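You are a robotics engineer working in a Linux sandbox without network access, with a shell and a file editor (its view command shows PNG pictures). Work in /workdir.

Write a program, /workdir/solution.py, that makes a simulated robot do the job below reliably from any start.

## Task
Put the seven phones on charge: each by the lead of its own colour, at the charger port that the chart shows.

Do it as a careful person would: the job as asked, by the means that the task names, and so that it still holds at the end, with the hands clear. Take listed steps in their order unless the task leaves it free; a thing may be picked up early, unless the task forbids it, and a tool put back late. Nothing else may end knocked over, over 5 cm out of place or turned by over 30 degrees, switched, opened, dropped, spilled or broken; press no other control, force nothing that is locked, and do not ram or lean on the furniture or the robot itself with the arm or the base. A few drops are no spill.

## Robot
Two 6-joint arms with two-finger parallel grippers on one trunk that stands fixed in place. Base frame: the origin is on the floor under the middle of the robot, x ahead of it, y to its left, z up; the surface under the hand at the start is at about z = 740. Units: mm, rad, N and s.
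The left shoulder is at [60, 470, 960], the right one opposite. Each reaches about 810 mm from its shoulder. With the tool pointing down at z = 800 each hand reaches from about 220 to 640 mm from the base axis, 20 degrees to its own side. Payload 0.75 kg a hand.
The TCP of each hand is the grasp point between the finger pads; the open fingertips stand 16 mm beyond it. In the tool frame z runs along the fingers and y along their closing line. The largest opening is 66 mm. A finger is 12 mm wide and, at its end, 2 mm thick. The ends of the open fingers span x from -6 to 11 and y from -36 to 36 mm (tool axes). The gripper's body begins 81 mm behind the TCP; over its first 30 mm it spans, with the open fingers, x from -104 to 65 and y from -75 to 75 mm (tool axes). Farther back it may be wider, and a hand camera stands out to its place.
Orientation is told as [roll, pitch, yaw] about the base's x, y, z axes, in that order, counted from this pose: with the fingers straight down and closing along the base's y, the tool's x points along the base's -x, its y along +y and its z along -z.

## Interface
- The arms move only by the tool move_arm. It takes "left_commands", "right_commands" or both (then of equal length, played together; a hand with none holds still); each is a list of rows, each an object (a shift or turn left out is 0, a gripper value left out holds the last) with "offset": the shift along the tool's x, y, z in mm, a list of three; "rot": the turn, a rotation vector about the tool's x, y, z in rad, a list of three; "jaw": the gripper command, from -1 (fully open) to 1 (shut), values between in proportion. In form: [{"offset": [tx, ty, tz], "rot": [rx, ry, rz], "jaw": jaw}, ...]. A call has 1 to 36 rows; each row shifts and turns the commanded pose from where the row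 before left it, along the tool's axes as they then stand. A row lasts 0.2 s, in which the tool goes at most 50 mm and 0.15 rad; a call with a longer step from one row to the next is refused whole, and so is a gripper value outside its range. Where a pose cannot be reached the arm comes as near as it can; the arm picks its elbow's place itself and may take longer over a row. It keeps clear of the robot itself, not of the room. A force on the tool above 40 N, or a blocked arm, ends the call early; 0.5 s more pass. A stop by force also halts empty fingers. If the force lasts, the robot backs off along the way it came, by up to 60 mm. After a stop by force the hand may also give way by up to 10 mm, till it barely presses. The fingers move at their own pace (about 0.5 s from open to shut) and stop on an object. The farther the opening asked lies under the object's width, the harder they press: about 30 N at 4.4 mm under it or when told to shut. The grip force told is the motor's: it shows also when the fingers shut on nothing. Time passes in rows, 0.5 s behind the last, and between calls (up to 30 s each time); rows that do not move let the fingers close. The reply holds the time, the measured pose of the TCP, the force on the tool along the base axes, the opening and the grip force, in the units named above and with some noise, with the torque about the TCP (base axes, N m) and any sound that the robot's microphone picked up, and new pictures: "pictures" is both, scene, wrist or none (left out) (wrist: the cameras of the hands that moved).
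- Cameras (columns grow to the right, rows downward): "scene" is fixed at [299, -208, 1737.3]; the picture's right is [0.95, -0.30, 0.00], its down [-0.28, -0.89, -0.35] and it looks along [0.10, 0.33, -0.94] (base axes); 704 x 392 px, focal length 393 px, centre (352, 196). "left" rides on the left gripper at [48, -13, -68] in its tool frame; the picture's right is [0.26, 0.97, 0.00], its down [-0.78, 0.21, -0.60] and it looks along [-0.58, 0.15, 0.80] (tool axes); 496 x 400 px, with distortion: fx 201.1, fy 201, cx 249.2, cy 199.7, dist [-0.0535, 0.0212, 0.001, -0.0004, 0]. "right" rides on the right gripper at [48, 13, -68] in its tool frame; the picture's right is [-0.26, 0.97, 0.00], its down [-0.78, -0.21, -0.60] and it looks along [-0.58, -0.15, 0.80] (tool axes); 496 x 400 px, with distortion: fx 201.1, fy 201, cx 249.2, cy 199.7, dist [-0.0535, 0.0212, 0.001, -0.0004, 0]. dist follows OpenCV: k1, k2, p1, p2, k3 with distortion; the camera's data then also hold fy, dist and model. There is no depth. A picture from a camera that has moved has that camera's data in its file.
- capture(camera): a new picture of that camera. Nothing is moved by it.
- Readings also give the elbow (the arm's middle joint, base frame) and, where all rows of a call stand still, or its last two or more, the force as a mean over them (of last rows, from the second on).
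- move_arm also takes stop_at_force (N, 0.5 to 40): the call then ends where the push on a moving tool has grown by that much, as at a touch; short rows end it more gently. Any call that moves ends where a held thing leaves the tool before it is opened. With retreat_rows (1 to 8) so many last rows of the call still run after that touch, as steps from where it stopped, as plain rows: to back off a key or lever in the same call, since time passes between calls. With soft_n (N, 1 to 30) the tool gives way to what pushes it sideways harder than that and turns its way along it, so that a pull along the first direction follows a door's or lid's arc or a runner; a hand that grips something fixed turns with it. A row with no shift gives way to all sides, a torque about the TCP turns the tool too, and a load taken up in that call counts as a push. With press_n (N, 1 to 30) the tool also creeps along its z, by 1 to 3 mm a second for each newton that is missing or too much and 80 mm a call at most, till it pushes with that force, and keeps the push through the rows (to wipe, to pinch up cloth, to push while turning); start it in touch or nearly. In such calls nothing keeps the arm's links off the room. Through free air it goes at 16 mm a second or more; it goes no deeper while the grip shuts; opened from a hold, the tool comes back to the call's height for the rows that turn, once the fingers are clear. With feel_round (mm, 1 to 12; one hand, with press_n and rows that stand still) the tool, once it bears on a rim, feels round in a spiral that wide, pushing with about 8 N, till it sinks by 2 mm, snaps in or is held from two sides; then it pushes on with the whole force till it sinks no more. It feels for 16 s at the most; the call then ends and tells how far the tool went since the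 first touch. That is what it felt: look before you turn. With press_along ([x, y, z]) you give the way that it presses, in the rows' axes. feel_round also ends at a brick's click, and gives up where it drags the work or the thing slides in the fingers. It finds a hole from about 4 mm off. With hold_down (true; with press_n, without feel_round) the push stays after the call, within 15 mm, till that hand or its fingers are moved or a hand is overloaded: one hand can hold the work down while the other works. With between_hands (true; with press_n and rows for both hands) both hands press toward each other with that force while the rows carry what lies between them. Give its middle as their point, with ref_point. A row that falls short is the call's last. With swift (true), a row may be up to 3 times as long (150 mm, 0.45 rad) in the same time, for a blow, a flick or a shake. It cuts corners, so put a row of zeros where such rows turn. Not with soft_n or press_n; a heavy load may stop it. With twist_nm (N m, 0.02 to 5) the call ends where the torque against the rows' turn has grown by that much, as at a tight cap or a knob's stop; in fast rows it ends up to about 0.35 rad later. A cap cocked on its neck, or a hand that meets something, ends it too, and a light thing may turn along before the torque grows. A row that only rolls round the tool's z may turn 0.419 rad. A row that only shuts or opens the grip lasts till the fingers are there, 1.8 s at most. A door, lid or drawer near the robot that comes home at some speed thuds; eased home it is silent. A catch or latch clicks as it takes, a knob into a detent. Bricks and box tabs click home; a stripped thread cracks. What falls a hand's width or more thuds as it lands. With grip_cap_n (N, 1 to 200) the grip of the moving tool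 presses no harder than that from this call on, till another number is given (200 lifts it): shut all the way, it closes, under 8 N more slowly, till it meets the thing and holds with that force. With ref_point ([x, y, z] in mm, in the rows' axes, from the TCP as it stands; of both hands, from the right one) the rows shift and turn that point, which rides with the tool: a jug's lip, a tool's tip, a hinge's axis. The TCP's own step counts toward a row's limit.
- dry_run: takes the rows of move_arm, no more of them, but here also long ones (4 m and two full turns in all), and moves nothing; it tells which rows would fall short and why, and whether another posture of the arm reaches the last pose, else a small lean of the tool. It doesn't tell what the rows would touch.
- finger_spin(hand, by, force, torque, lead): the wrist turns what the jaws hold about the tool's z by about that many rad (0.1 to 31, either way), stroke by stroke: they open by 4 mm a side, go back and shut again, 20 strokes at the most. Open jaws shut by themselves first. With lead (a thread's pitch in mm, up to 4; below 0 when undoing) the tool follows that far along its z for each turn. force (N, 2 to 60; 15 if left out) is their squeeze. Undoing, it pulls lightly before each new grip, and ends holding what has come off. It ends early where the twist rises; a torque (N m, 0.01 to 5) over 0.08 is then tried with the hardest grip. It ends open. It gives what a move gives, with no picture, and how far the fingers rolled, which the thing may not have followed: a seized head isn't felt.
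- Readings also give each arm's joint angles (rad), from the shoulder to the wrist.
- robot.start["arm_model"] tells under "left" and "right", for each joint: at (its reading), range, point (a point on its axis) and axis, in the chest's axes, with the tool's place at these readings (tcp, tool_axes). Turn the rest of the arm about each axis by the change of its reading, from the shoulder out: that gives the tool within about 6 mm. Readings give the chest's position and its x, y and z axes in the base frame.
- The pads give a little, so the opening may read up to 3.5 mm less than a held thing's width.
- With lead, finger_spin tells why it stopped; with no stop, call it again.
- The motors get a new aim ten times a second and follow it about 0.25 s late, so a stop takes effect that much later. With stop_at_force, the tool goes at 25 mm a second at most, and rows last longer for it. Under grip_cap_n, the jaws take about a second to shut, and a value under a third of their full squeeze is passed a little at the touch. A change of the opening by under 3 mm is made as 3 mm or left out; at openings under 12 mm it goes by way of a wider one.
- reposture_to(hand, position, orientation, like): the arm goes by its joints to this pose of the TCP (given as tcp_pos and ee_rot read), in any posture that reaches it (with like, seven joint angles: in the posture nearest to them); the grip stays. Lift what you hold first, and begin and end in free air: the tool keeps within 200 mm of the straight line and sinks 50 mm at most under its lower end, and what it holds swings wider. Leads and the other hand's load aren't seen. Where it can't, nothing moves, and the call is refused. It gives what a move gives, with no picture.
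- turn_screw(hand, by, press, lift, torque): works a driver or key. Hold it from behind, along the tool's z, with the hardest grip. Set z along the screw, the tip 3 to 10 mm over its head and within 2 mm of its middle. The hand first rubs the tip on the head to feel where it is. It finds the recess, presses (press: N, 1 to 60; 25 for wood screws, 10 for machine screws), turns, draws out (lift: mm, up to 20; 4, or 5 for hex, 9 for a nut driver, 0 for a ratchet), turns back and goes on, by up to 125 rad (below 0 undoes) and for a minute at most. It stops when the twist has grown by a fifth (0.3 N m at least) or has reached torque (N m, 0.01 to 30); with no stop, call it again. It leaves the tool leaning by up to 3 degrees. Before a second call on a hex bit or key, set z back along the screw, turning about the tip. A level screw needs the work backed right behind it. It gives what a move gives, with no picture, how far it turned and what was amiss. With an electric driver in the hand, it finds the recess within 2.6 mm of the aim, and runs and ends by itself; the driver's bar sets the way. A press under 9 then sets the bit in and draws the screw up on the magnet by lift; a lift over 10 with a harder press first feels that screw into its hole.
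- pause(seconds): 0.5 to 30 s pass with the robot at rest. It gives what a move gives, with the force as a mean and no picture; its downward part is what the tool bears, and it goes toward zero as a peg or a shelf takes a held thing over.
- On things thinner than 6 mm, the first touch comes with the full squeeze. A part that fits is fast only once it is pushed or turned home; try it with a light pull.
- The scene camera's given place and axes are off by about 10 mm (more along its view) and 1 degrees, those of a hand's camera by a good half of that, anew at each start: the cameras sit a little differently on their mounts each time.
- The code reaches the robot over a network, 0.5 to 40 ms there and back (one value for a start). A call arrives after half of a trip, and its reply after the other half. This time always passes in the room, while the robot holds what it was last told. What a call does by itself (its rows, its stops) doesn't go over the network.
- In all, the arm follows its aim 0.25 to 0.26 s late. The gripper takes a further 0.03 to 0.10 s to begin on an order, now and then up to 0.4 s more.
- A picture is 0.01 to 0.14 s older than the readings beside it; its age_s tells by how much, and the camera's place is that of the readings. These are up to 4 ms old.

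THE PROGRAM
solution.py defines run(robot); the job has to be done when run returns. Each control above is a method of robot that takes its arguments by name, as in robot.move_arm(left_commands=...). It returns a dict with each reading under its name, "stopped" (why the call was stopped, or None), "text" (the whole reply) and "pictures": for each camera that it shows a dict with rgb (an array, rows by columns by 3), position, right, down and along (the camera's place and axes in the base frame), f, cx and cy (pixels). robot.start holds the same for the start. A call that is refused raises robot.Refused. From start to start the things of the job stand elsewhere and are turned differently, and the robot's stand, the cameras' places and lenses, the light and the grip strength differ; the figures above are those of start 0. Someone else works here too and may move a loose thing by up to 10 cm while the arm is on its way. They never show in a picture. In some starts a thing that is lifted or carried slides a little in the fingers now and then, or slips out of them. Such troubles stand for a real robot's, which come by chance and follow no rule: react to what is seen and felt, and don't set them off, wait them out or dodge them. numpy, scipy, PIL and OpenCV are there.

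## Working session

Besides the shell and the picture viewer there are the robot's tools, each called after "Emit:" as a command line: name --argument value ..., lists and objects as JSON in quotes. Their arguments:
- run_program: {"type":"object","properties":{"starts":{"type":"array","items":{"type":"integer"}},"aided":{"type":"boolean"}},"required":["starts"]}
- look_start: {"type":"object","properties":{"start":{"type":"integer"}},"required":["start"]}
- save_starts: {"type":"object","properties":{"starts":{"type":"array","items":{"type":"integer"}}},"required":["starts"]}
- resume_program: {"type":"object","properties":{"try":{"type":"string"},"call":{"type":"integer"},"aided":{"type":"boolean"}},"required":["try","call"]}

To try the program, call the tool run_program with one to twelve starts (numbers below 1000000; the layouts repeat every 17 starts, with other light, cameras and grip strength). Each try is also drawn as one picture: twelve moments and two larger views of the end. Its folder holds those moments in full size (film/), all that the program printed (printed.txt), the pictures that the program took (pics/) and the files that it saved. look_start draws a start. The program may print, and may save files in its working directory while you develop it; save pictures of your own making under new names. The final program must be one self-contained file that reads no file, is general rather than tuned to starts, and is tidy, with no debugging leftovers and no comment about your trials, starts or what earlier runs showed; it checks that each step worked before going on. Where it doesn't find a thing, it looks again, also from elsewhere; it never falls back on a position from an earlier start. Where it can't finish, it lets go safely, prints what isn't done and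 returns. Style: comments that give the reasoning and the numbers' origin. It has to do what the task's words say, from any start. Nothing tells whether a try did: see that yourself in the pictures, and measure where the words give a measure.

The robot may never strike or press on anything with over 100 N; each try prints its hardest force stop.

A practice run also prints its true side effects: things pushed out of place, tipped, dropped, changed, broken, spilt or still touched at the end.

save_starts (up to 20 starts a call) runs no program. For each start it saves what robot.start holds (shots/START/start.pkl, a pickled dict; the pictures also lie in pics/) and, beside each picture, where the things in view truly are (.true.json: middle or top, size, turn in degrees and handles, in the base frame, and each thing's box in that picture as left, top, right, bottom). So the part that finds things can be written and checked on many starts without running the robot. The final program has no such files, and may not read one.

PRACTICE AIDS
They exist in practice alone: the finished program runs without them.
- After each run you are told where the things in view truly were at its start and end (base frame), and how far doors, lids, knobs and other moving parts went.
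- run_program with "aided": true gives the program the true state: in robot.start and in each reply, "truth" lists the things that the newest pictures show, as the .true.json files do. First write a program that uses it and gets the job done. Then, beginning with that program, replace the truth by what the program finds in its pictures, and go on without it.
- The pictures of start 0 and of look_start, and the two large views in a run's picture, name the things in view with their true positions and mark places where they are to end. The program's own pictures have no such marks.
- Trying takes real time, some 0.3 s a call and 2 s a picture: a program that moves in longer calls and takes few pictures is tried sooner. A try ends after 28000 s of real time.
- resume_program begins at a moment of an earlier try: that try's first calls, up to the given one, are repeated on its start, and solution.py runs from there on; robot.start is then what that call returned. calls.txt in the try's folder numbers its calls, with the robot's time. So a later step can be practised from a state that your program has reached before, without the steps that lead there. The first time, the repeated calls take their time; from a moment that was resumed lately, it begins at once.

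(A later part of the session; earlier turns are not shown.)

```bash
cd /workdir; cat src/f_job.py src/g_run.py
```

```text
# ---------------------------------------------------------------- the job

# With more lean than 40 degrees the hand's camera would come within 15 mm of the table.
LEANS = np.arange(-10, 41, 5) * DEG
ON_BODY, ON_CORD = (15, 12, 18, 21), (32, 42, 55, 70)  # where to grip, in mm behind the shoulder
# Seen from 230 mm above, these spots cover all the table in front of the station.
SURVEY = [np.array([x, y, 0.0]) for x, y in ((-50, 330), (-180, 330), (-180, 110), (-50, 110),
                                             (-50, -110), (-180, -110), (-180, -330), (-50, -330))]
TABLE = np.moveaxis(np.mgrid[-300:80:2, -500:500:2, 3:4][..., 0], 0, -1).astype(float)  # cells of the map


def cells(points):
    return (points[..., 1::-1] - TABLE[0, 0, 1::-1]) / 2


class Job:
    def __init__(self, robot):
        self.arms = [Arm(robot, "left"), Arm(robot, "right")]
        self.parked = set()
        self.hold = None
        self.chart, self.phones = [], []  # votes
        self.mouths = {}  # end: the mouth that it belongs in
        self.seen = {}  # end: its pose when it was last seen
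        self.doubted = []  # (end, place) where a closer look did not bear a sighting out
        self.offered, self.seated = set(), set()  # ends left in their mouths; ends seen to be home
        self.clutter = np.full(TABLE.shape[:2], 0.3, np.float32)  # 1 where a lead lies, 0 on bare wood
        self.chance = np.random.default_rng(0)

    # ---- taking turns

    def park(self, arm):
        if arm not in self.parked:
            arm.swing(arm.chain.posture(aim([300, 450 * arm.sign, 1000], 0)))
            self.parked.add(arm)

    def use(self, arm):
        """Both hands work over the same strip of table, so the idle one waits beside its shoulder."""
        self.park(self.arms[arm.side == "left"])
        self.parked.discard(arm)
        return arm

    # ---- getting to know the hands and the station

    def find_mount(self, arm):
        """The black fingers show best against bare table, wide open and half shut."""
        x, y = (400, 400) if arm.side == "left" else (370, -150)
        for dx, dy, dz in ((0, 0, 0), (-30, -60, 20), (0, 50, 40), (-50, 0, 60)):
            arm.swing(arm.chain.posture(aim([x + dx, y + dy, 850 + dz], -20 * DEG)), opening=66, look=True)
            shots = [(arm.picture(), arm.opening)]
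            arm.grip(34, look=True)
            mount = fit_mount(arm.side, shots + [(arm.picture(), arm.opening)])
            note('mount', arm.side, mount and mount.minus(nominal_mount(arm.side)) * SC)  #dev
            if mount:
                arm.mount = mount
                return
        raise Trouble(f"the {arm.side} camera does not make out its fingers")

    def find_station(self, arm):
        y = 150 if arm.side == "left" else 0
        for x, dy, z, lean in ((420, 0, 910, 42), (400, 50, 890, 35), (400, -30, 930, 30), (370, 90, 900, 42)):
            arm.swing(arm.chain.posture(aim([x, y + dy * arm.sign, z], lean * DEG)), opening=66, look=True)
            picture = arm.picture()
            if arm.locate(picture, afresh=True):
                return self.read_labels(arm, picture)
            note('NO LOCK', arm.side)  #dev
        raise Trouble(f"the {arm.side} camera does not find the charger")

    def read_labels(self, arm, picture):
        self.chart += chart_votes(picture, arm.camera)
        self.phones += phone_votes(picture, arm.camera)

    def look_at_station(self, arm, hand):
        if arm.ease(hand) > 0:
            self.use(arm).travel(hand, opening=66, look=True)
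            picture = arm.picture()
            c = arm.hand  #dev
            if fit := arm.locate(picture):
                self.read_labels(arm, picture)
            note('  cal', fit and (fit.share, len(fit.seated), arm.hand.minus(c) * SC))  #dev

    def calibrate(self, arm):
        """The joints read degrees wrong; views of the station from several postures tell by how much."""
        self.find_mount(self.use(arm))
        self.find_station(arm)
        y = 75 if arm.side == "left" else -130
        for x, dy, z, lean, heading in ((-60, 0, 140, 35, 0), (-30, 50, 115, 20, 0), (-80, 80, 100, 15, -20),
                                        (-80, -40, 90, 35, 15), (-70, 0, 70, 35, 0)):
            self.look_at_station(arm, aim([x, y + dy * arm.sign, z], lean * DEG, heading * arm.sign * DEG))
        arm.rise()
        note(arm.state * np.r_[1, 1, 1, [57.3] * 7, SC, SC])  #dev

    def read_chart(self):
        """Gives each plug its mouth, looking again from further places while anything is in doubt."""
        for y in (0, 120, -120, 220, -220, 60, -60, 170, -170):
            ports, slots = settle(self.chart), settle(self.phones)
            note('chart', ports, slots, len(self.chart), len(self.phones))  #dev
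            if ports and slots:
                for colour in COLOURS:
                    self.mouths[End(colour, WIDE)] = port_place(ports[colour])
                    self.mouths[End(colour, NARROW)] = socket_place(slots[colour])
                return
            self.look_at_station(self.arms[y < -50], aim([-50, y, 140], 25 * DEG))
        raise Trouble("the chart or the phones' colours cannot be read")

    # ---- finding plugs

    def overlook(self, spot, height):
        """A picture from above this spot, by the hand that gets there with least ado."""
        def view(arm, slant):
            # With the fingers 8 degrees back from the line of sight, they hide nothing near the spot.
            hand = aim([0, 0, 0], (slant - 8) * DEG)
            hand = hand.shifted(spot + height * (turn(-slant * DEG * Y) @ Z) - hand(arm.mount.p))
            return min(arm.ease(hand), 8) - 3 * (arm in self.parked) - slant / 8, arm, hand

        _, arm, hand = max((view(arm, slant) for arm in self.arms for slant in (0, 10, 20, 30, 40)), key=lambda v: v[0])
        self.use(arm).travel(hand, opening=66, look=True)
        picture = arm.picture()
        arm.locate(picture)
        uv, shown = table_view(picture, arm.camera, TABLE, steep=0.6)
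        leads = np.max([likeness(picture, colour) for colour in COLOURS], 0)
        self.clutter[shown] = sample(leads, uv[shown]) > 0
        return arm, picture

    def sightings(self, arm, picture, colour, around, level=0.0):
        """Loose plugs of this colour."""
        plugged = [arm.camera.inv()(body_corners(end.plug, 3.0) + self.mouths[end])
                   for end in self.seated if end.colour == colour]
        kinds = [plug for plug in (WIDE, NARROW) if End(colour, plug) not in self.seated]
        return spot_plugs(picture, arm.camera, colour, kinds, around, level, picture.cover(plugged))

    def survey(self):
        best = {}
        for spot in SURVEY:
            arm, picture = self.overlook(spot, 230)
            for colour in COLOURS:
                for one in self.sightings(arm, picture, colour, spot):
                    end = End(colour, one.plug)
                    if one.score > best.get(end, 0):
                        best[end], self.seen[end] = one.score, one.pose
        for end in best: note('  seen', end.colour, end.plug.name, best[end], self.seen[end].p, self.seen[end].heading / DEG)  #dev

    def sitting(self, end):
        """The plug's pose if it sticks in its mouth, however deep; else None."""
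        mouth, prior = self.mouths[end], spread(4, 1, 0.7, 2 * DEG, 3 * DEG, 4 * DEG)
        for aside in (0, 35, -35):
            arm, picture = self.overlook((mouth - 20 * X + aside * Y) * [1, 1, 0], mouth[2] + 120)
            fit = max((fit_plug(picture, arm.camera, *end, Pose(p=mouth - out * X), prior) for out in (0.5, 5)),
                      key=lambda f: f.share)
            snap(picture, arm.camera, end.plug, fit.pose)  #dev
            note('  sitting', end.colour, end.plug.name, fit.share, fit.pose.minus(Pose(p=mouth)) * SC, tru(arm.reply, f'{end.plug.name} {end.colour} plug'))  #dev
            if fit.share > 0.6 and shows(picture, arm.camera, *end, fit.pose):
                return fit.pose
        return None

    def inspect(self, end):
        """Home, the body stands 0.6 mm off the face; before its last jump, over 3 mm."""
        pose = self.sitting(end)
        if pose and pose.p[0] > self.mouths[end][0] - 2:
            self.seated.add(end)
        else:
            self.seated.discard(end)
        if not pose:
            self.offered.discard(end)
        return pose

    def find(self, end):
        """Looks where the plug last was, then before its lead's port, then all over the table."""
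        port = self.mouths[End(end.colour, WIDE)]
        last = self.seen.get(end, Pose(p=port - 70 * X))(-end.plug.length / 2 * X) * [1, 1, 0]
        spots = [(last, 170), ((port - 70 * X) * [1, 1, 0], 200)]
        spots += [(spot, 230) for spot in sorted(SURVEY, key=lambda spot: np.linalg.norm(spot - last))]
        best, found = -np.inf, None
        for spot, height in spots:
            # No two looks are quite alike, so that one unlucky sheen or overlap does not come back.
            arm, picture = self.overlook(spot + np.r_[self.chance.uniform(-15, 15, 2), 0], height)
            sightings = self.sightings(arm, picture, end.colour, spot)
            for one in sightings or self.sightings(arm, picture, end.colour, spot, CHARGER_TOP):
                doubts = sum(who == end and np.linalg.norm(place - one.middle) < 15 for who, place in self.doubted)
                score = one.score - 0.15 * doubts - 0.3 * (one.plug is not end.plug)
                note('  find', spot, one.plug.name, one.score, score, one.pose.p, one.pose.heading / DEG)  #dev
                snap(picture, arm.camera, one.plug, one.pose)  #dev
                if score > best:
                    best, found = score, one.pose
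            if best > 0.72:
                break
        if found is None:
            raise Trouble("the plug is not to be seen")
        self.seen[end] = found
        return found

    # ---- choosing how to take them

    @property
    def columns(self):
        """What stands firm: charger, rack, and the seated plugs with their sleeves."""
        columns = [(0, CHARGER_DEPTH, -CHARGER_HALF, CHARGER_HALF, CHARGER_TOP),
                   (RACK_X, 220, -RACK_HALF, RACK_HALF, PHONE_TOP)]
        for end in self.seated:
            (x, y, z), plug = self.mouths[end], end.plug
            columns.append((x - plug.length - SLEEVE, x, y - plug.width / 2, y + plug.width / 2, z + plug.height / 2))
        return columns

    def grips(self, end, pose, backs):
        """(ease, drawback, grip) for each way to take the plug without striking anything firm."""
        plug, columns = end.plug, self.columns
        points = hand_points(plug.width + 2 * GAP)
        for back in backs:
            # A cord in the strips where the fingers come down would be pinched with the plug.
            strip = np.mgrid[-7:8, 2.5:GAP + 5, 0:1].reshape(3, -1).T + [-back, plug.width / 2, 0]
            crowded = sample(self.clutter, cells(pose(np.r_[strip, strip * [1, -1, 1]]))).mean()
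            for arm in self.arms:
                for lean in LEANS:
                    grip = Grip(arm, lean, back)
                    hand = hand_at(plug, pose, grip)
                    if clearance(hand(points) + 3 * Z, columns) > 2 and (ease := arm.ease(hand)) > 0:
                        drawback = 40 * crowded + abs(back - 15) / 4 + abs(lean / DEG - 30) / 10
                        yield ease, drawback + self.chance.uniform(0, 0.3), grip

    def ease_at_mouth(self, end, grip):
        """Under 15 degrees of lean the fingers' front edges would meet the charger before the plug is home."""
        mouth = Pose(p=self.mouths[end])
        return grip.arm.ease(hand_at(end.plug, mouth, grip)) if grip.lean > 14 * DEG else -np.inf

    def direct_grip(self, end, pose):
        """The best grip that takes the plug all the way into its mouth, or None."""
        options = [(min(ease, self.ease_at_mouth(end, grip), 14), drawback, grip)
                   for ease, drawback, grip in self.grips(end, pose, ON_BODY)]
        best = max((option for option in options if option[0] > 0), key=lambda o: o[0] - o[1], default=None)
        note('  grip', best and (best[0], best[1], best[2].arm.side, best[2].lean / DEG, best[2].back))  #dev
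        return best and best[2]

    def free_place(self, end, grip, near):
        """A bare place, not far off, where this grip can lay the plug and one grip can take it home."""
        onward = [other for other in (Grip(arm, lean, 15) for arm in self.arms for lean in LEANS)
                  if self.ease_at_mouth(end, other) > 0]
        # Near enough to the table's edge for room, yet not so near that the cord's loop hangs over it.
        places = np.mgrid[-160:-59:10, -280:281:10, 0:1].reshape(3, -1).T + end.plug.height / 2 * Z
        crowded = sample(cv2.blur(self.clutter, (23, 25)), cells(places - end.plug.length / 2 * X))
        way = np.linalg.norm((places - near)[:, :2], axis=1)
        for k in np.argsort(crowded + way / 1500 + (way < 30)):
            place = Pose(p=places[k])
            if (grip.arm.ease(hand_at(end.plug, place, grip)) > 2
                    and any(other.arm.ease(hand_at(end.plug, place, other)) > 5 for other in onward)):
                note('  place', place.p, crowded[k], way[k])  #dev
                return place
        return None

    # ---- handling them

    def pick(self, end, pose, grip):
        plug, arm = end.plug, self.use(grip.arm)
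        hand = hand_at(plug, pose, grip)
        arm.travel(hand.shifted(75 * Z), opening=plug.width + 2 * GAP)
        for height, reach in ((50, 10), (16, 5)):
            arm.go(hand.shifted(height * Z), look=True)
            picture = arm.picture()
            arm.locate(picture)
            fit = fit_plug(picture, arm.camera, *end, pose, spread(4, 4, 2, 5 * DEG, 5 * DEG, 6 * DEG), reach)
            note('  aim', fit.share, len(fit.seated), fit.pose.minus(pose) * SC, fit.pose.p)  #dev
            snap(picture, arm.camera, plug, fit.pose)  #dev
            if not shows(picture, arm.camera, *end, fit.pose) or np.linalg.norm(fit.pose.p - pose.p) > 15:
                self.doubted.append((end, pose(-plug.length / 2 * X)))
                raise Trouble("the plug is not where it was seen")
            if fit.share > 0.45:
                self.seen[end] = pose = fit.pose
                hand = hand_at(plug, pose, grip)
        for height, gain in ((8, 0.9), (4, 0.6), (0.7, 0.4)):
            arm.nudge((hand.p + height * Z - arm.hand.p) * [gain, gain, 1])
            note('  down', height, arm.hand.minus(hand) * SC, arm.force)  #dev
        arm.grip(0)
        note('  shut', arm.opening, arm.reply[arm.side + '_grasp_force'], arm.hand.minus(hand) * SC)  #dev
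        # The fingers centre and square the plug, and leave the rest of its pose as it was.
        square = hand.inv() @ Pose(turn(pose.heading * Z), pose.p)
        self.hold = Hold(end, grip, square.moved((arm.hand.inv() @ pose).minus(square) * [1, 0, 1, 0, 1, 0]))
        if arm.opening < 1:
            raise Trouble("the fingers shut on nothing")
        if plug is WIDE and abs(arm.opening + 0.6 - NARROW.width) < 1 and grip.back in ON_BODY:
            self.doubted += 2 * [(end, pose(-plug.length / 2 * X))]
            self.let_go()
            raise Trouble("that was the lead's other plug")
        self.hold.lift(self.columns)

    def let_go(self):
        arm, plug, self.hold = self.hold.arm, self.hold.plug, None
        arm.grip(plug.width + 2 * GAP)
        arm.nudge(-45 * arm.hand.R[:, 2], pace=15)
        arm.rise()

    def put_down(self, place):
        self.hold.lay_down(place)
        self.seen[self.hold.end] = place
        self.let_go()

    def shift(self, end, pose):
        """Lays a plug that is hemmed in, turned away or on the other hand's side where it can be taken."""
        options = sorted(self.grips(end, pose, ON_BODY + ON_CORD), key=lambda o: o[1] - min(o[0], 14))
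        for _, _, grip in options[:12]:
            if place := self.free_place(end, grip, pose.p):
                # Cords may have moved since that part of the table was last seen.
                self.overlook(place.p * [1, 1, 0], 200)
                place = self.free_place(end, grip, pose.p) or place
                note('  shift', grip.arm.side, grip.lean / DEG, grip.back)  #dev
                self.pick(end, pose, grip)
                return self.put_down(place)
        raise Trouble("the plug lies where no hand can take it")

    def connect(self, end):
        """One go at getting the plug home, or at least to a better place."""
        pose = self.inspect(end) if end in self.offered else None
        if end in self.seated:
            return
        pose = pose or self.find(end)
        grip = self.direct_grip(end, pose)
        if grip is None:
            return self.shift(end, pose)
        self.pick(end, pose, grip)
        self.hold.check()
        self.seen[end] = Pose(p=self.mouths[end] - 40 * X)
        self.hold.insert(self.mouths[end])
        self.offered.add(end)
        self.let_go()
        self.inspect(end)

    def recover(self):
        """Lays down what is held, rather than dropping it, and takes the hand out of the way."""
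        try:
            if self.hold and self.hold.arm.opening > 1:
                self.hold.lift(self.columns)
                if place := self.free_place(self.hold.end, self.hold.grip, self.hold.tip):
                    self.put_down(place)
        except Trouble as trouble:
            print(f"While laying the plug down, {trouble}.")
        try:
            if self.hold:
                self.let_go()
            for arm in set(self.arms) - self.parked:
                arm.rise()
        except Trouble as trouble:
            print(f"While drawing back, {trouble}.")

    def order(self):
        """The order of leads in which finished ones get least in the way of the rest."""
        def hindrance(first, later):
            port, phone = (self.mouths[End(first, plug)][1] for plug in (WIDE, NARROW))
            # A finished lead's loop reaches some 140 mm out between its two mouths ...
            places = [pose.p for end, pose in self.seen.items() if end.colour == later]
            outside = [max(min(port, phone) - y, y - max(port, phone), -140 - x) for x, y, _ in places]
            # ... and from a phone its cord hangs right across the way into a port below.
            return np.clip(1 - np.divide(outside, 50), 0, 1).sum() + 10 * (abs(phone - self.mouths[End(later, WIDE)][1]) < 20)

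        cost = {pair: hindrance(*pair) for pair in permutations(COLOURS, 2)}
        best = min(permutations(COLOURS), key=lambda order: sum(cost[pair] for pair in combinations(order, 2)))
        note('order', best)  #dev
        # Both ends go in at once, before other leads can push the second one against the charger.
        return [End(colour, plug) for colour in best for plug in (WIDE, NARROW)]

    def prepare(self):
        for arm in self.arms[::-1]:
            self.calibrate(arm)
        self.read_chart()
        self.survey()
        self.ends = self.order()

    def work(self):
        for _ in range(3):
            for end in self.ends:
                for _ in range(6):
                    if end in self.seated:
                        break
                    save_job(self); note('=====', end.colour, end.plug.name, time.process_time())  #dev
                    try:
                        self.connect(end)
                    except Trouble as trouble:
                        note('TROUBLE', trouble)  #dev
                        print(f"The {end.plug.name} {end.colour} plug: {trouble}.")
                        self.recover()
                    overview(self, self.mouths[end][1] * .5, end.colour + ' ' + end.plug.name)  #dev
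            save_job(self); note('===== final', time.process_time())  #dev
            # Later leads may have tugged at earlier ones.
            for end in sorted(self.offered, key=lambda end: self.mouths[end][1]):
                self.inspect(end)
            if len(self.seated) == len(self.ends):
                return


def run(robot):
    robot = Spy(robot)  #dev
    job = Job(robot)
    try:
        if RESUME: load_job(job, RESUME)  #dev
        else: job.prepare()  #dev
        #final job.prepare()
        job.work()
    except Trouble as trouble:
        print(f"Giving up: {trouble}.")
        job.recover()
    finally: dump(robot.start)  #dev
    for arm in job.arms:
        try:
            job.park(arm)
        except Trouble as trouble:
            print(f"While parking, {trouble}.")
    left = [f"the {plug.name} {colour} plug" for colour in COLOURS for plug in (WIDE, NARROW)
            if End(colour, plug) not in job.seated]
    print("Not plugged in: " + ", ".join(left) + "." if left else "All seven phones are on charge.")
```

```bash
cd /workdir; cat src/c_plugs.py src/c_hand.py; cat dev/mk.sh dev/final.sh; ls dev; ls runs
```

```text
# ---------------------------------------------------------------- colours and plugs

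# The leads' colours in a picture that is balanced so that the table's wood reads WOOD.
WOOD = np.array([200.0, 165.0, 110.0])
COLOURS = {"red": (200, 64, 60), "white": (237, 237, 237), "green": (76, 156, 88), "yellow": (226, 192, 62),
           "blue": (68, 108, 195), "purple": (135, 88, 174), "orange": (228, 116, 58)}


def tint(rgb):
    """Place on the colour wheel, the same in light and shade."""
    r, g, b = np.moveaxis(np.asarray(rgb, np.float32), -1, 0)
    return np.stack([r - g, (r + g - 2 * b) / 3 ** 0.5], -1) / (r + g + b + 10)[..., None]


def wood_in(picture):
    """The table's colour in this picture, or None if little of it shows."""
    r, g, b = picture.rgb.reshape(-1, 3).T
    wood = (r > 1.08 * g) & (r < 1.4 * g) & (g > 1.2 * b) & (g < 2 * b) & (b > 40) & (r < 250)
    return np.median(picture.rgb.reshape(-1, 3)[wood], 0) if wood.mean() > 0.1 else None


def likeness(picture, colour):
    """From -1 to 1: how surely each pixel has this colour."""
    if colour not in picture.likeness:
        here = tint(picture.balanced)

        # Sheen pales a colour and shade deepens it, so each is a stretch of a ray on the wheel.
        def distance(rgb, palest=0.72, deepest=1.5):
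            ray = tint(rgb)
            depth = np.clip(here @ ray / (ray @ ray + 1e-6), palest, deepest)
            return np.hypot(here[..., 0] - depth * ray[0], here[..., 1] - depth * ray[1])

        rivals = [distance(rgb) for name, rgb in COLOURS.items() if name != colour] + [distance(WOOD, 0.85, 1.2)]
        margin = np.min(rivals, 0) - distance(COLOURS[colour])
        # Black things have any tint, and bare metal has that of white.
        lit = (picture.balanced.max(-1) / max(COLOURS[colour]) - (0.45 if colour == "white" else 0.25)) / 0.1
        picture.likeness[colour] = np.clip(np.minimum(margin / 0.05, lit), -1, 1).astype(np.float32)
    return picture.likeness[colour]


# A plug's frame: the origin is where the tongue leaves the body, x runs out along the tongue.
# The bodies are boxes with rounded edges; sizes in mm as measured in pictures.
Plug = namedtuple("Plug", "name length width height tongue")
WIDE = Plug("wide", 27.3, 16.4, 8.75, 9.0)
NARROW = Plug("narrow", 25.5, 12.7, 8.0, 6.5)
ROUNDING, SLEEVE = 1.15, 10.0  # edge radius; length of the sleeve round the cord


def corners(low, high):
    return np.array([[x, y, z] for x in (low[0], high[0]) for y in (low[1], high[1]) for z in (low[2], high[2])], float)


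def body_corners(plug, grown=0.0):
    half = np.array([0, plug.width / 2, plug.height / 2]) + grown
    return corners(-half - plug.length * X, half)


def plug_outline(plug, eye):
    """The body's outline as seen from `eye` (plug frame), without where the cord crosses it."""
    edges, axes = Edges(), np.eye(3)
    half = np.array([plug.length, plug.width, plug.height]) / 2 - ROUNDING
    for a, b, c in ((0, 1, 2), (1, 2, 0), (2, 0, 1)):
        for s, t in ((1, 1), (1, -1), (-1, 1), (-1, -1)):
            core = s * half[b] * axes[b] + t * half[c] * axes[c] - plug.length / 2 * X
            view = (eye - core) * (1 - axes[a])
            lean = ROUNDING / np.linalg.norm(view)
            for side in (1, -1):
                out = lean * unit(view) + side * np.sqrt(1 - lean ** 2) * np.cross(axes[a], unit(view))
                if out[b] * s > 0 and out[c] * t > 0:
                    middle, reach = core + ROUNDING * out, (half[a] - 0.3) * axes[a]
                    edges.line(middle - reach, middle + reach, -out, int(2 * half[a]))
    rays = unit(eye - edges.points)
    cord = np.outer(np.linspace(-plug.length - SLEEVE - 10, -plug.length - 1, 12), X)
    apart = np.linalg.norm(np.cross(cord[:, None] - edges.points, rays), axis=2).min(0)
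    edges.rows = edges.rows[apart > 4]
    return edges


def fit_plug(picture, camera, colour, plug, guess, prior, reach=4.0, hidden=None):
    """Refines a plug's pose in the frame that `camera` is given in."""
    hidden = cv2.dilate(picture.fingers if hidden is None else hidden, np.ones((3, 3)), iterations=2)

    def eye(pose):
        return pose.inv() @ camera

    def usable(_camera, _edges, uv):
        return sample(hidden, uv) == 0

    # The colour's likeness pulls in from afar; the picture's own edges are then more exact.
    like = 50 * cv2.GaussianBlur(likeness(picture, colour), (0, 0), 1)
    pose = guess
    for image, reaches in ((like, (reach, reach)), (like, (3, 2)), (picture.balanced, (1.5, 1.5, 1.2))):
        views = [(picture, image, plug_outline(plug, eye(pose).p), usable)]
        fit = fit_edges(views, guess, prior, reaches, pose, eye, faint=6.0, bloom=0.15)
        pose = fit.pose
    return fit


class Sighting(namedtuple("Sighting", "score plug pose")):
    @property
    def middle(self):
        return self.pose(-self.plug.length / 2 * X)


def match_body(patch, colour, slant):
    """Score and pose of a plug's middle in a top view of likeness, 1 px to the mm, about its centre."""
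    plug = Plug("either", *(np.add(WIDE[1:], NARROW[1:]) / 2))
    matches = []
    for heading in np.arange(0, 360, 10) * DEG:
        pose = Pose(turn(heading * Z)) @ Pose(p=plug.length / 2 * X)

        def shape(points):
            flat = pose(points)[:, :2] - points[:, 2:] * slant
            hull = cv2.convexHull(np.round(8 * (flat[:, ::-1] + 45)).astype(np.int32))
            return cv2.fillConvexPoly(np.zeros((91, 91), np.uint8), hull, 1, shift=3) > 0

        body, rim = shape(body_corners(plug, -1.0)), shape(body_corners(plug, 3.0))
        # The cord tells the back from the front.
        cord = shape(corners([-plug.length - SLEEVE - 5, -1, -1], [-plug.length, 1, 1])) & ~body
        rim &= ~shape(body_corners(plug, 1.0)) & ~shape(corners([-plug.length - SLEEVE, -4, -3], [0, 4, 3]))
        if colour == "white":
            rim &= ~shape(corners([0, -6, -2], [plug.tongue, 6, 2]))
        kernel = 0.45 * body / body.sum() - 0.4 * rim / rim.sum() + 0.15 * cord / max(cord.sum(), 1)
        score = cv2.matchTemplate(patch, kernel.astype(np.float32), cv2.TM_CCORR)
        i, j = np.unravel_index(np.argmax(score), score.shape)
        matches.append((float(score[i, j]), Pose(pose.R, [i - 15, j - 15, 0])))
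    return max(matches, key=lambda match: match[0])


def table_view(picture, camera, points, steep):
    """Pixels of points on the table, and which of them show, at an elevation whose sine is over `steep`."""
    uv = picture.pixels(camera.inv()(points))
    rays = camera.p - points
    return uv, (picture.inside(uv) & (sample(picture.fingers, uv) == 0) & (unit(rays)[..., 2] > steep)
                & (np.linalg.norm(rays, axis=-1) < 380) & ~on_station(camera.p, points))


def shows(picture, camera, colour, plug, pose):
    """Whether the plug's colour fills most of what should show of its top."""
    top = np.mgrid[2 - plug.length:-2:10j, -4:4:5j, 3:4].reshape(3, -1).T
    uv = picture.pixels(camera.inv()(pose(top)))
    uv = uv[picture.inside(uv) & (sample(picture.fingers, uv) == 0)]
    return len(uv) > 0 and (sample(likeness(picture, colour), uv) > 0).mean() > 0.4


def spot_plugs(picture, camera, colour, kinds, around, level, covered):
    """Plugs of this colour within 170 mm of `around`, best first, on the table or the charger's top."""
    low = around - 170
    x, y = np.mgrid[:340, :340]
    ground = np.stack([x + low[0], y + low[1], np.full(x.shape, level + 4.0)], -1)
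    # Flatter than 20 degrees, or from afar, a plug is too few pixels to judge.
    uv, seen = table_view(picture, camera, ground, steep=0.33)
    seen &= sample(covered, uv) == 0
    if level:
        seen &= (ground[..., 0] > -25) & (abs(ground[..., 1]) < CHARGER_HALF + 15)
    like = np.pad(sample(likeness(picture, colour), uv) * seen, 70)
    # Cords are 4 mm thick and vanish under this opening; bodies do not.
    lumps = cv2.morphologyEx((like > 0).astype(np.uint8), cv2.MORPH_OPEN, cv2.getStructuringElement(2, (9, 9)))
    sightings = []
    for _ in range(8):
        if not lumps.any():
            break
        i, j = np.unravel_index(np.argmax(cv2.blur(lumps.astype(np.float32), (15, 15)) * lumps), lumps.shape)
        middle = np.array([low[0] + i - 70, low[1] + j - 70, level + 4.0])
        ray = camera.p - middle
        score, match = match_body(like[i - 60:i + 61, j - 60:j + 61], colour, ray[:2] / ray[2])
        cv2.circle(lumps, (int(j), int(i)), 12, 0, -1)
        cv2.circle(lumps, (int(j + match.p[1]), int(i + match.p[0])), 20, 0, -1)
        if score > 0.55:
            # Colour bleeds too much to tell the two kinds apart; their edges do it.
            fits = {plug: fit_plug(picture, camera, colour, plug, match.shifted(middle) @ Pose(p=plug.length / 2 * X),
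                                   spread(3, 3, 1, 3 * DEG, 3 * DEG, 10 * DEG)) for plug in kinds}
            plug = max(fits, key=lambda kind: fits[kind].share)
            sightings.append(Sighting((score + fits[plug].share) / 2, plug, fits[plug].pose))
    # One body also matches, less well, when it is taken the wrong way round or half off.
    sightings.sort(key=lambda sighting: -sighting.score)
    return [one for k, one in enumerate(sightings) if one.score > 0.55
            and all(np.linalg.norm(one.middle - better.middle) > 14 for better in sightings[:k])]


# ---------------------------------------------------------------- the hand as its camera sees it

def nominal_mount(side):
    """The hand camera in the tool frame, as the robot's description gives it."""
    s = 1 if side == "left" else -1
    axes = np.array([[0.256 * s, 0.9667, 0], [-0.7756, 0.2054 * s, -0.597], [-0.5771, 0.1527 * s, 0.8023]])
    return Pose(Rotation.from_matrix(axes.T).as_matrix(), [47.6, -12.8 * s, -67.9])


def finger_edges(side, opening):
    """The straight stretches of the fingers' outline in the tool frame (measured in pictures)."""
    edges = Edges()
    for s in (1, -1):
        def at(x, y, z):
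            return np.array([x, s * (y + opening / 2 - 0.12), z])
        # The camera sits over one finger, whose inner side shows only when it is wide open.
        if (s == 1) == (side == "left") or opening > 60:
            edges.line(at(-0.42, 0, 16), at(-18.73, 5.1, -34), [-1, -s, 0], 25)
            edges.line(at(1.5, 0, 16), at(7, 0, 16), [0, -s, 1], 5)
        edges.line(at(9.29, 2.14, 16), at(15.27, 15.29, -14), [1, 0, 1], 20)
    return edges


# Two convex solids round a finger's blade and knuckle, with y counted from its inner face.
FINGER = [np.array([[-0.4, -0.1, 16], [9.3, -0.1, 16], [9.3, 2, 16], [-24, 7, -50], [19.7, 4.9, -23.8],
                    [17.8, 20, -27.3], [20.7, 28.1, -43.5], [-30.8, 75, -37.5]]),
          np.array([[10, 9, -22.3], [11.8, 24.5, -32.4], [28.1, 7, -48.4], [32.1, 21.4, -55], [-33, 85, -55],
                    [-21.2, 5.8, -55], [4, 28, -24.7], [25.9, 28.8, -43.9], [-20, 8, -90], [-30, 85, -90]])]


def finger_mask(picture, mount, opening, sides=(1, -1)):
    view = mount.inv()
    return picture.cover([view((part + opening / 2 * Y) * [1, s, 1]) for part in FINGER for s in sides])


def fit_mount(side, shots):
    """Where the camera really sits on the hand, from (picture, opening) pairs; None if unsure."""
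    nominal = nominal_mount(side)
    views = [(picture, picture.value, finger_edges(side, opening), None) for picture, opening in shots]
    shifts = np.mgrid[-16:17:2, -16:17:2, -18:19:3].reshape(3, -1).T
    score = -1e-4 * (shifts ** 2).sum(1)
    for picture, image, edges, _ in views:
        _, normal, _ = edges.project(picture, nominal)
        uv = picture.pixels(nominal.inv()(edges.points - shifts[:, None]))
        tone = cv2.GaussianBlur(np.log(image + 20), (0, 0), 2)
        score = score + (sample(tone, uv + 4 * normal) - sample(tone, uv - 4 * normal)).mean(1)
    fits = [fit_edges(views, nominal.shifted(shifts[i]), spread([8] * 3, [0.6 * DEG] * 3), (8, 6, 4, 3, 2, 2, 1.5))
            for i in np.argsort(-score)[:3]]
    best = max(fits, key=lambda fit: fit.share)
    return best.pose if best.share > 0.7 else None
#!/bin/bash
# dev build: dev/mk.sh 'RESUME="..."' 'OVERVIEW=True'
cd /workdir; cat src/[a-y]_*.py dev/devbase.py > solution.py; for l in "$@"; do echo "$l" >> solution.py; done; python -c "import ast;ast.parse(open('solution.py').read())"
#!/bin/bash
cd /workdir; cat src/[a-y]_*.py | grep -v '#dev$' | sed 's/#final //' > solution.py; python -c "import ast;ast.parse(open('solution.py').read())"
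base0.py
cam0.py
core.py
devbase.py
digits.txt
e1.py
e2.py
e3.py
e4.py
e5.py
final.sh
finger.py
finger2.py
finger3.py
fr1.py
fr2.py
glyph.py
glyphs.pkl
hull.py
kin.py
lib.py
mk.sh
mont.py
n.sh
obs.pkl
ortho.py
ortho2.py
over.py
pics.py
pl.pkl
sfm.pkl
sfm.py
snaps.py
st.pkl
stfit.py
t1.py
t10.py
t11.py
t12.py
t13.py
t14.py
t15.py
t16.py
t2.py
t3.py
t4.py
t5.py
t6.py
t7.py
t8.py
t9.py
002_start3
003_start3
004_start3
005_start3
006_start3
007_start10
007_start14
007_start2
007_start7
007_start8
008_start8
009_start8
010_start8
011_start8
012_start8
013_start8
014_start8
015_start8
016_start8
017_start8
018_start8
019_start3
019_start8
```

```bash
cd /workdir; cat src/a_geom.py src/b_station.py
```

```text
from collections import Counter, namedtuple
from itertools import combinations, permutations

import cv2
import numpy as np
from scipy.spatial.transform import Rotation

X, Y, Z = np.eye(3)
DEG = np.pi / 180


# ---------------------------------------------------------------- geometry

def turn(vector):
    return Rotation.from_rotvec(vector).as_matrix()


def turn_vector(matrix):
    return Rotation.from_matrix(matrix).as_rotvec()


def unit(v):
    return v / np.maximum(np.linalg.norm(v, axis=-1, keepdims=True), 1e-9)


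class Pose:
    """A frame in its parent: calling it maps points, @ chains frames."""

    def __init__(self, R=np.eye(3), p=(0, 0, 0)):
        self.R, self.p = np.array(R, float), np.array(p, float)

    def __matmul__(self, other):
        return Pose(self.R @ other.R, self(other.p))

    def __call__(self, points):
        return np.asarray(points, float) @ self.R.T + self.p

    def inv(self):
        return Pose(self.R.T, -self.R.T @ self.p)

    def moved(self, step):
        """Shifted by step[:3] and turned in place by step[3:], in the parent's axes."""
        return Pose(turn(step[3:6]) @ self.R, self.p + step[:3])

    def shifted(self, shift):
        return Pose(self.R, self.p + shift)

    def minus(self, other):
        return np.r_[self.p - other.p, turn_vector(self.R @ other.R.T)]

    @property
    def heading(self):
        """Where the frame's y axis says that it faces, as an angle from the parent's x."""
        return np.arctan2(-self.R[0, 1], self.R[1, 1])


def slopes(function, size):
    """Jacobian of function(step) at step = 0."""
    zero = function(np.zeros(size))
    return np.stack([(function(1e-5 * e) - zero) / 1e-5 for e in np.eye(size)], -1)


def spread(*sigmas):
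    """Information matrix of independent errors with these standard deviations."""
    return np.diag(1 / np.hstack(sigmas) ** 2.0)


# ---------------------------------------------------------------- pictures

class Picture:
    def __init__(self, data):
        self.rgb = data["rgb"].astype(np.float32)
        # The strongest channel tells any colour from black, whatever its hue.
        self.value = self.rgb.max(2)
        self.focal = np.array([data["f"], data.get("fy", data["f"])])
        self.centre = np.array([data["cx"], data["cy"]])
        self.dist = np.array(data.get("dist", np.zeros(5)), float)
        axes = np.array([data["right"], data["down"], data["along"]], float).T
        self.told = Pose(Rotation.from_matrix(axes).as_matrix(), data["position"])
        self.likeness = {}

    def pixels(self, points):
        """Camera-frame points to pixels; what is behind or far aside lands outside."""
        xy = np.clip(points[..., :2] / np.maximum(points[..., 2:], 1.0), -2.2, 2.2)
        x, y = xy[..., 0], xy[..., 1]
        k1, k2, p1, p2, k3 = self.dist
        r2 = x * x + y * y
        radial = 1 + r2 * (k1 + r2 * (k2 + r2 * k3))
        bent = np.stack([x * radial + 2 * p1 * x * y + p2 * (r2 + 2 * x * x),
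                         y * radial + p1 * (r2 + 2 * y * y) + 2 * p2 * x * y], -1)
        return np.where((points[..., 2:] > 1.0) & (r2[..., None] < 4), bent * self.focal + self.centre, -1e3)

    def cover(self, solids):
        """Mask of the pixels that these convex solids (camera-frame corners) cover."""
        mask = np.zeros(self.value.shape, np.uint8)
        for corners in solids:
            hull = cv2.convexHull((corners[:, :2] / np.maximum(corners[:, 2:], 1)).astype(np.float32))[:, 0]
            rim = np.concatenate([np.linspace(a, b, 12) for a, b in zip(hull, np.roll(hull, -1, 0))])
            rim /= np.maximum(1, np.linalg.norm(rim, axis=1, keepdims=True) / 1.9)
            uv = self.pixels(10 * np.c_[rim, np.ones(len(rim))])
            cv2.fillPoly(mask, [np.round(8 * uv).astype(np.int32)], 1, shift=3)
        return mask

    def inside(self, uv, margin=3):
        return ((uv > margin) & (uv < np.array(self.value.shape[::-1]) - 1 - margin)).all(-1)


def sample(image, uv, border=cv2.BORDER_REPLICATE):
    """The image at any array of pixel places."""
    flat = uv.reshape(-1, 2)
    grid = np.resize(flat, (len(flat) // 1024 + 1, 1024, 2)).astype(np.float32)
    values = cv2.remap(image, grid, None, cv2.INTER_LINEAR, borderMode=border)
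    return values.reshape((-1,) + image.shape[2:])[:len(flat)].reshape(uv.shape[:-1] + image.shape[2:])


def find_edges(image, uv, normal, reach):
    """Nearest strong edge along each normal: its offset (px) and contrast.

    In a grey image only a rise counts; in a colour image any change does.
    """
    steps = np.arange(-reach - 1.5, reach + 1.6, 0.5)
    line = uv[:, None] + steps[:, None] * normal[:, None]
    across = (normal[:, ::-1] * [1, -1])[:, None]
    profile = sum(sample(image, line + s * across) for s in (-1, 0, 1)) / 3
    rise = profile[:, 4:] + profile[:, 3:-1] - profile[:, 1:-3] - profile[:, :-4]
    if image.ndim == 3:
        rise = np.linalg.norm(rise, axis=2)
    at = steps[2:-2]
    peak = (rise[:, 1:-1] >= rise[:, :-2]) & (rise[:, 1:-1] > rise[:, 2:])
    best = np.argmax(peak * rise[:, 1:-1] / (1 + (at[1:-1] / reach) ** 2), 1) + 1
    n = np.arange(len(uv))
    a, b, c = rise[n, best - 1], rise[n, best], rise[n, best + 1]
    offset = at[best] + 0.25 * (a - c) / np.minimum(a - 2 * b + c, -1e-6)
    found = peak[n, best - 1] & (b > 0)
    return np.where(found, offset, 0), np.where(found, b / 2, 0)


class Edges:
    """Points on a thing's edges, each with the edge's direction and its brighter side."""

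    def __init__(self):
        self.rows = np.zeros((0, 14))

    def line(self, a, b, bright, count, face=(0, 0, 0), room=50.0, tag=0):
        """face: the surface's normal; room: mm to the next edge, which blurs into this one."""
        a, b = np.array(a, float), np.array(b, float)
        rows = [np.r_[a + (b - a) * t, unit(b - a), unit(np.array(bright, float)), face, room, tag]
                for t in (np.arange(count) + 0.5) / count]
        self.rows = np.vstack([self.rows, rows])

    @property
    def points(self):
        return self.rows[:, :3]

    @property
    def tags(self):
        return self.rows[:, 13]

    def project(self, picture, camera):
        """Pixels, normals toward the bright side, and which edges face the camera large enough."""
        view = camera.inv()
        uv = picture.pixels(view(self.points))
        along = unit(picture.pixels(view(self.points + 0.1 * self.rows[:, 3:6])) - uv)
        normal = along[:, ::-1] * [1, -1]
        scale = 10 * ((picture.pixels(view(self.points + 0.1 * self.rows[:, 6:9])) - uv) * normal).sum(1)
        face = self.rows[:, 9:12]
        facing = ((unit(camera.p - self.points) * face).sum(1) > 0.2) | ~face.any(1)
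        shown = picture.inside(uv) & facing & (abs(scale) * self.rows[:, 12] > 2)
        return uv, normal * np.sign(scale)[:, None], shown


# information: what the pictures say of the pose; seated: tags of the edges that sit right;
# share: their part of all edges that should show.
Fit = namedtuple("Fit", "pose information seated share")


def fit_edges(views, guess, prior, reaches, start=None, eye=lambda pose: pose, faint=4.0, bloom=0.2):
    """Finds the pose that puts a thing's edges onto those in the pictures.

    views: (picture, image, edges, usable); usable(camera, edges, uv) says what is not hidden.
    eye(pose) is the camera in the thing's frame; prior is the information in the guess.
    """
    pose = start or guess
    for reach in reaches:
        information, pull, seated, count = np.zeros((6, 6)), np.zeros(6), [], 0
        for picture, image, edges, usable in views:
            uv, normal, shown = edges.project(picture, eye(pose))
            if usable:
                shown &= usable(eye(pose), edges, uv)
            if shown.sum() < 3:
                continue
            points, normal = edges.points[shown], normal[shown]
            offset, contrast = find_edges(image, uv[shown], normal, reach)
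            J = slopes(lambda step: (picture.pixels(eye(pose.moved(step)).inv()(points)) * normal).sum(1), 6)
            # Neighbouring points share their errors, so each counts as good to half a pixel only.
            weight = (contrast > faint) * np.minimum(1, contrast / (4 * faint)) / (1 + (offset / (0.3 * reach)) ** 2)
            weight /= max(0.5, 0.25 * reach) ** 2
            # Blur makes bright parts look fatter: each kind of edge may be off as a whole.
            kinds = edges.tags[shown][:, None] == np.unique(edges.tags)
            A = np.c_[J, offset, kinds]
            N = A.T @ (A * weight[:, None])
            N = N[:7, :7] - N[:7, 7:] @ np.linalg.solve(N[7:, 7:] + spread([bloom] * kinds.shape[1]), N[7:, :7])
            information += N[:6, :6]
            pull += N[:6, 6]
            count += shown.sum()
            seated += list(edges.tags[shown][(contrast > 2 * faint) & (abs(offset) < 0.6)])
        pose = pose.moved(np.linalg.solve(information + prior, pull - prior @ pose.minus(guess)))
    return Fit(pose, information, np.array(seated), len(seated) / max(count, 1))


# ---------------------------------------------------------------- the charging station
# Its frame is the program's world: the origin is on the table under the middle port, x runs
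# into the ports and y along them to the left. The sizes (mm) are the station's own, measured
# by triangulation from hand-camera pictures; where it stands is found anew each time.

TABLE_Z = 740.0  # in the base frame, as the robot's description gives it
PORT_PITCH, PORT_Z = 46.0, 20.16
CHARGER_TOP, CHARGER_DEPTH, CHARGER_HALF = 42.2, 42.0, 168.0
PHONE_PITCH, PHONE_X, SOCKET_Z, PHONE_TOP = 84.0, 49.6, 55.83, 61.3
RACK_X, RACK_HALF = 48.0, 305.0

# Outlines of the numerals on the charger's top (mm to the right, mm behind its face).
# The chart is set in the same type.
DIGITS = {
    1: "-1.5,26.1 -7.2,22.3 -6.9,19.1 -1.9,22 -1.6,7.4 -7,7.3 -6.8,4.1 7.4,4.1 7.3,7.2 2.8,7.3 2.3,8.3 "
       "2.5,25.8",
    2: "-3.8,25.7 -6.7,23.3 -7.8,19.8 -3.8,19.5 -2.2,22.1 0,22.5 2.2,21.3 2.1,18.2 -7.2,9.2 -8.1,4.4 6.8,4.3 "
       "6.8,7.8 -3.6,7.9 5.6,15.8 6.9,20 5.7,24 1.6,26.2",
    3: "-1.3,26.4 -5.9,24.5 -8.1,20.3 -4.1,19.8 -1.6,22.6 2,21.9 2.2,17.9 -2.7,16.7 -2.6,13.9 2.7,12.8 "
       "2.7,8.3 -1.6,7.3 -4.3,10.5 -8.1,10.2 -7.2,7.1 -4.5,4.8 0.5,4 5.4,5.5 7.3,9.6 6.4,13.3 3.5,15.4 "
       "6.6,18.4 6.5,22.6 3.9,25.4",
    4: "0.6,26.1 -8.5,11.9 -8.4,8.7 1.2,8.6 1.3,4.2 5.2,4.2 5.4,8.4 8.1,8.7 8.1,11.6 5.3,12 5.5,26 / "
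       "1.2,21.3 1.3,11.8 -5.2,11.7",
    5: "-6.6,26.1 -7.3,13.8 -3.7,13.7 -1.3,15.2 1.2,15.1 3.1,13.2 3.1,9.8 1.2,7.6 -2.2,7.7 -4.2,10.1 "
       "-8.1,9.7 -6.4,6.1 -2.3,4.1 3.6,4.7 7.2,8.6 7.1,15 3.2,18.8 -3,18.2 -2.8,22 -2,22.6 6.1,22.7 6.3,25.5 "
       "5.3,26.1",
    6: "1.1,26.3 -3,25.5 -5.8,23.1 -7.5,19.1 -7.7,12.1 -5.9,7 -2.5,4.4 2.1,4.3 5.8,6.5 7.2,10.5 6.6,15 "
       "4,17.7 0.3,18.3 -3.6,16.6 -3,20.2 -1.3,22.4 1.1,22.4 3.2,20.5 6.7,21.2 4.9,24.8 / -0.8,14.9 1.9,14.3 "
       "3,11.8 2.5,8.6 0.2,7.3 -2.1,8 -3.3,10.3 -3.1,13.5",
    7: "7,26.2 -6.5,26.3 -7.8,25.5 -7.7,22.4 2.7,22.3 -3.1,12.1 -4.7,4.3 -0.4,4.3 1.3,12.5 7.2,22.9",
}
DIGITS = {n: [np.array([p.split(",") for p in loop.split()], float) for loop in text.split("/")]
          for n, text in DIGITS.items()}
DIGIT_MIDDLE = 15.2


def port_place(number):
    return np.array([0, PORT_PITCH * (4 - number), PORT_Z])


def socket_place(slot):
    """Socket of the phone in this slot of the rack, counted from 0 at the left."""
    return np.array([PHONE_X, PHONE_PITCH * (3 - slot), SOCKET_Z])


def station_edges():
    edges = Edges()

    def frame(middle, width, height, inward, corner, counts, room, tag):
        for s in (1, -1):
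            w, h = (width / 2 - corner) * Y, (height / 2 - corner) * Z
            top, side = middle + s * height / 2 * Z, middle + s * width / 2 * Y
            edges.line(top - w, top + w, -inward * s * Z, counts[0], -X, room, tag)
            edges.line(side - h, side + h, -inward * s * Y, counts[1], -X, room, tag + 0.5)

    for number, loops in DIGITS.items():
        port = port_place(number)
        foot = port[1] * Y
        frame(port, 28.22, 16.32, 1, 2.0, (8, 5), 5.7, 0)  # light bezel
        frame(port, 13.34, 5.73, -1, 1.0, (4, 2), 3.3, 1)  # dark mouth
        edges.line(foot - 23 * Y, foot + 23 * Y, -Z, 4, -X, 7, 2)
        for loop in loops:
            top = foot + np.c_[loop[:, 1], -loop[:, 0], np.full(len(loop), CHARGER_TOP)]
            # The face repeats the numeral at 0.45 of that size.
            face = foot + np.c_[0 * loop[:, 0], -0.446 * loop[:, 0], 28.66 + 0.446 * loop[:, 1]]
            for outline, normal, room, tag in ((top, Z, 4.0, 3), (face, -X, 2.0, 4)):
                for a, b in zip(outline, np.roll(outline, -1, 0)):
                    length = np.linalg.norm(b - a)
                    if length > 1.5:
                        edges.line(a, b, np.cross(normal, b - a), max(1, int(length / 3)), normal, room,
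                                   tag + 0.5 * (abs(b - a)[1] < 0.7 * length))
        socket = socket_place(number - 1)
        frame(socket, 9.12, 3.1, -1, 0.8, (4, 2), 2.2, 5)
        top = np.array([0, socket[1], PHONE_TOP])
        edges.line(top + [52.95, -22, 0], top + [52.95, 22, 0], -X, 10, Z, 4, 6)  # screen in its case
        for s, x in ((1, 74.37), (-1, 104.15)):  # white label on the screen
            edges.line(top + [62, 31.75 * s, 0], top + [125, 31.75 * s, 0], s * Y, 8, Z, 4, 7)
            edges.line(top + [76, 21.39 * s, 0], top + [102, 21.39 * s, 0], -s * Y, 6, Z, 4, 8)
            edges.line(top + [x, -19, 0], top + [x, 19, 0], s * X, 8, Z, 4, 9)
    return edges


STATION = station_edges()


def behind_charger(eye, points):
    """Which points the charger hides from the eye."""
    x, z = points[:, 0], points[:, 2]
    over = [z + (eye[2] - z) * (x - rim) / np.maximum(x - eye[0], 1) for rim in (2, CHARGER_DEPTH - 2)]
    return (x > CHARGER_DEPTH + 3) & (np.minimum(*over) < CHARGER_TOP) & (abs(points[:, 1]) < CHARGER_HALF)


def on_station(eye, points):
    """Which points lie under or, from the eye, behind the charger or the rack."""
    covered, height = False, points[..., 2:]
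    for front, half, top in ((0, CHARGER_HALF, CHARGER_TOP), (RACK_X, RACK_HALF, PHONE_TOP)):
        for z in (height, (height + top) / 2, top):
            at = points + (eye - points) * (z - height) / (eye[2] - height)
            covered = covered | ((at[..., 0] > front) & (abs(at[..., 1]) < half) & (height[..., 0] < top))
    return covered


def numeral_scores(flat, squeezes, rows, columns):
    """How well each numeral matches at each place of a flattened view, within so many pixels round it.

    Each squeeze is a matrix that takes the outline's millimetres to pixels.
    """
    padded = cv2.copyMakeBorder(flat, rows, rows, columns, columns, cv2.BORDER_REPLICATE)
    scores = {}
    for number, loops in DIGITS.items():
        maps = []
        for squeeze in squeezes:
            outline = [(loop - [0, DIGIT_MIDDLE]) @ squeeze * [1, -1] + [columns, rows] for loop in loops]
            stamp = np.zeros((8 * rows + 4, 8 * columns + 4), np.float32)
            cv2.fillPoly(stamp, [np.round(4 * loop + 1.5).astype(np.int32) for loop in outline], 1)
            stamp = cv2.resize(stamp, None, fx=0.25, fy=0.25, interpolation=cv2.INTER_AREA)
            maps.append(cv2.matchTemplate(padded, cv2.GaussianBlur(stamp, (0, 0), 0.8), cv2.TM_CCOEFF_NORMED))
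        scores[number] = np.max(maps, 0)
    return scores


def search_station(picture, camera, hidden):
    """Possible poses of the camera in the station's frame, given its rough pose in the base's.

    Ports and phones repeat, so only the numerals tell which part of the station is in view.
    They are sought in a top view, which the arm's error of some degrees stretches and shears.
    """
    x, y = np.meshgrid(np.arange(700, 320, -1.0), np.arange(450, -300, -1.0), indexing="ij")
    uv = picture.pixels(camera.inv()(np.stack([x, y, np.full_like(x, TABLE_Z + CHARGER_TOP)], -1)))
    top = sample(picture.value, uv)
    clear = picture.inside(uv) & (sample(hidden, uv) == 0) & (cv2.blur(top ** 2, (15, 15)) - cv2.blur(top, (15, 15)) ** 2 > 100)
    squeezes = [np.array([[1, 0], [shear, tall]]) * size
                for size in (0.88, 1, 1.14) for tall in (0.88, 1.14) for shear in (-0.15, 0.15)]
    pixels, scores = [], []
    for score in numeral_scores(top, squeezes, 15, 15).values():
        best = np.unravel_index(np.argmax(score * clear), score.shape)
        pixels.append(uv[best])
        scores.append(score[best])
    pixels = np.array(pixels)
    middles = np.array([[DIGIT_MIDDLE, port_place(n)[1], CHARGER_TOP] for n in DIGITS])
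    prior = spread([300] * 3, [4 * DEG] * 3)

    def through(chosen, guess):
        pose = guess
        for _ in range(8):
            def misses(step):
                return (picture.pixels(pose.moved(step).inv()(middles[chosen])) - pixels[chosen]).ravel()
            J = slopes(misses, 6)
            pose = pose.moved(-np.linalg.solve(J.T @ J + prior, J.T @ misses(np.zeros(6)) + prior @ pose.minus(guess)))
        return pose

    groups = {}
    for pair in combinations(np.argsort(scores)[-5:], 2):
        ray = camera.R @ np.r_[(pixels[pair[0]] - picture.centre) / picture.focal, 1]
        guess = Pose(camera.R, middles[pair[0]] + ray * (camera.p[2] - TABLE_Z - CHARGER_TOP) / min(ray[2], -0.1))
        pose = through(list(pair), guess)
        if np.linalg.norm(pose.minus(guess)[3:]) < 15 * DEG:
            agree = np.linalg.norm(picture.pixels(pose.inv()(middles)) - pixels, axis=1) < 6
            groups[tuple(np.flatnonzero(agree))] = guess
    poses = [through(list(group), groups[group]) for group in sorted(groups, key=len)[-2:] if len(group) > 1]
    # A row of points leaves the turn about that row open.
    return [Pose(turn(pitch * Y), middles[3]) @ pose.shifted(-middles[3])
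            for pose in poses for pitch in np.arange(-6, 7, 3) * DEG]
```

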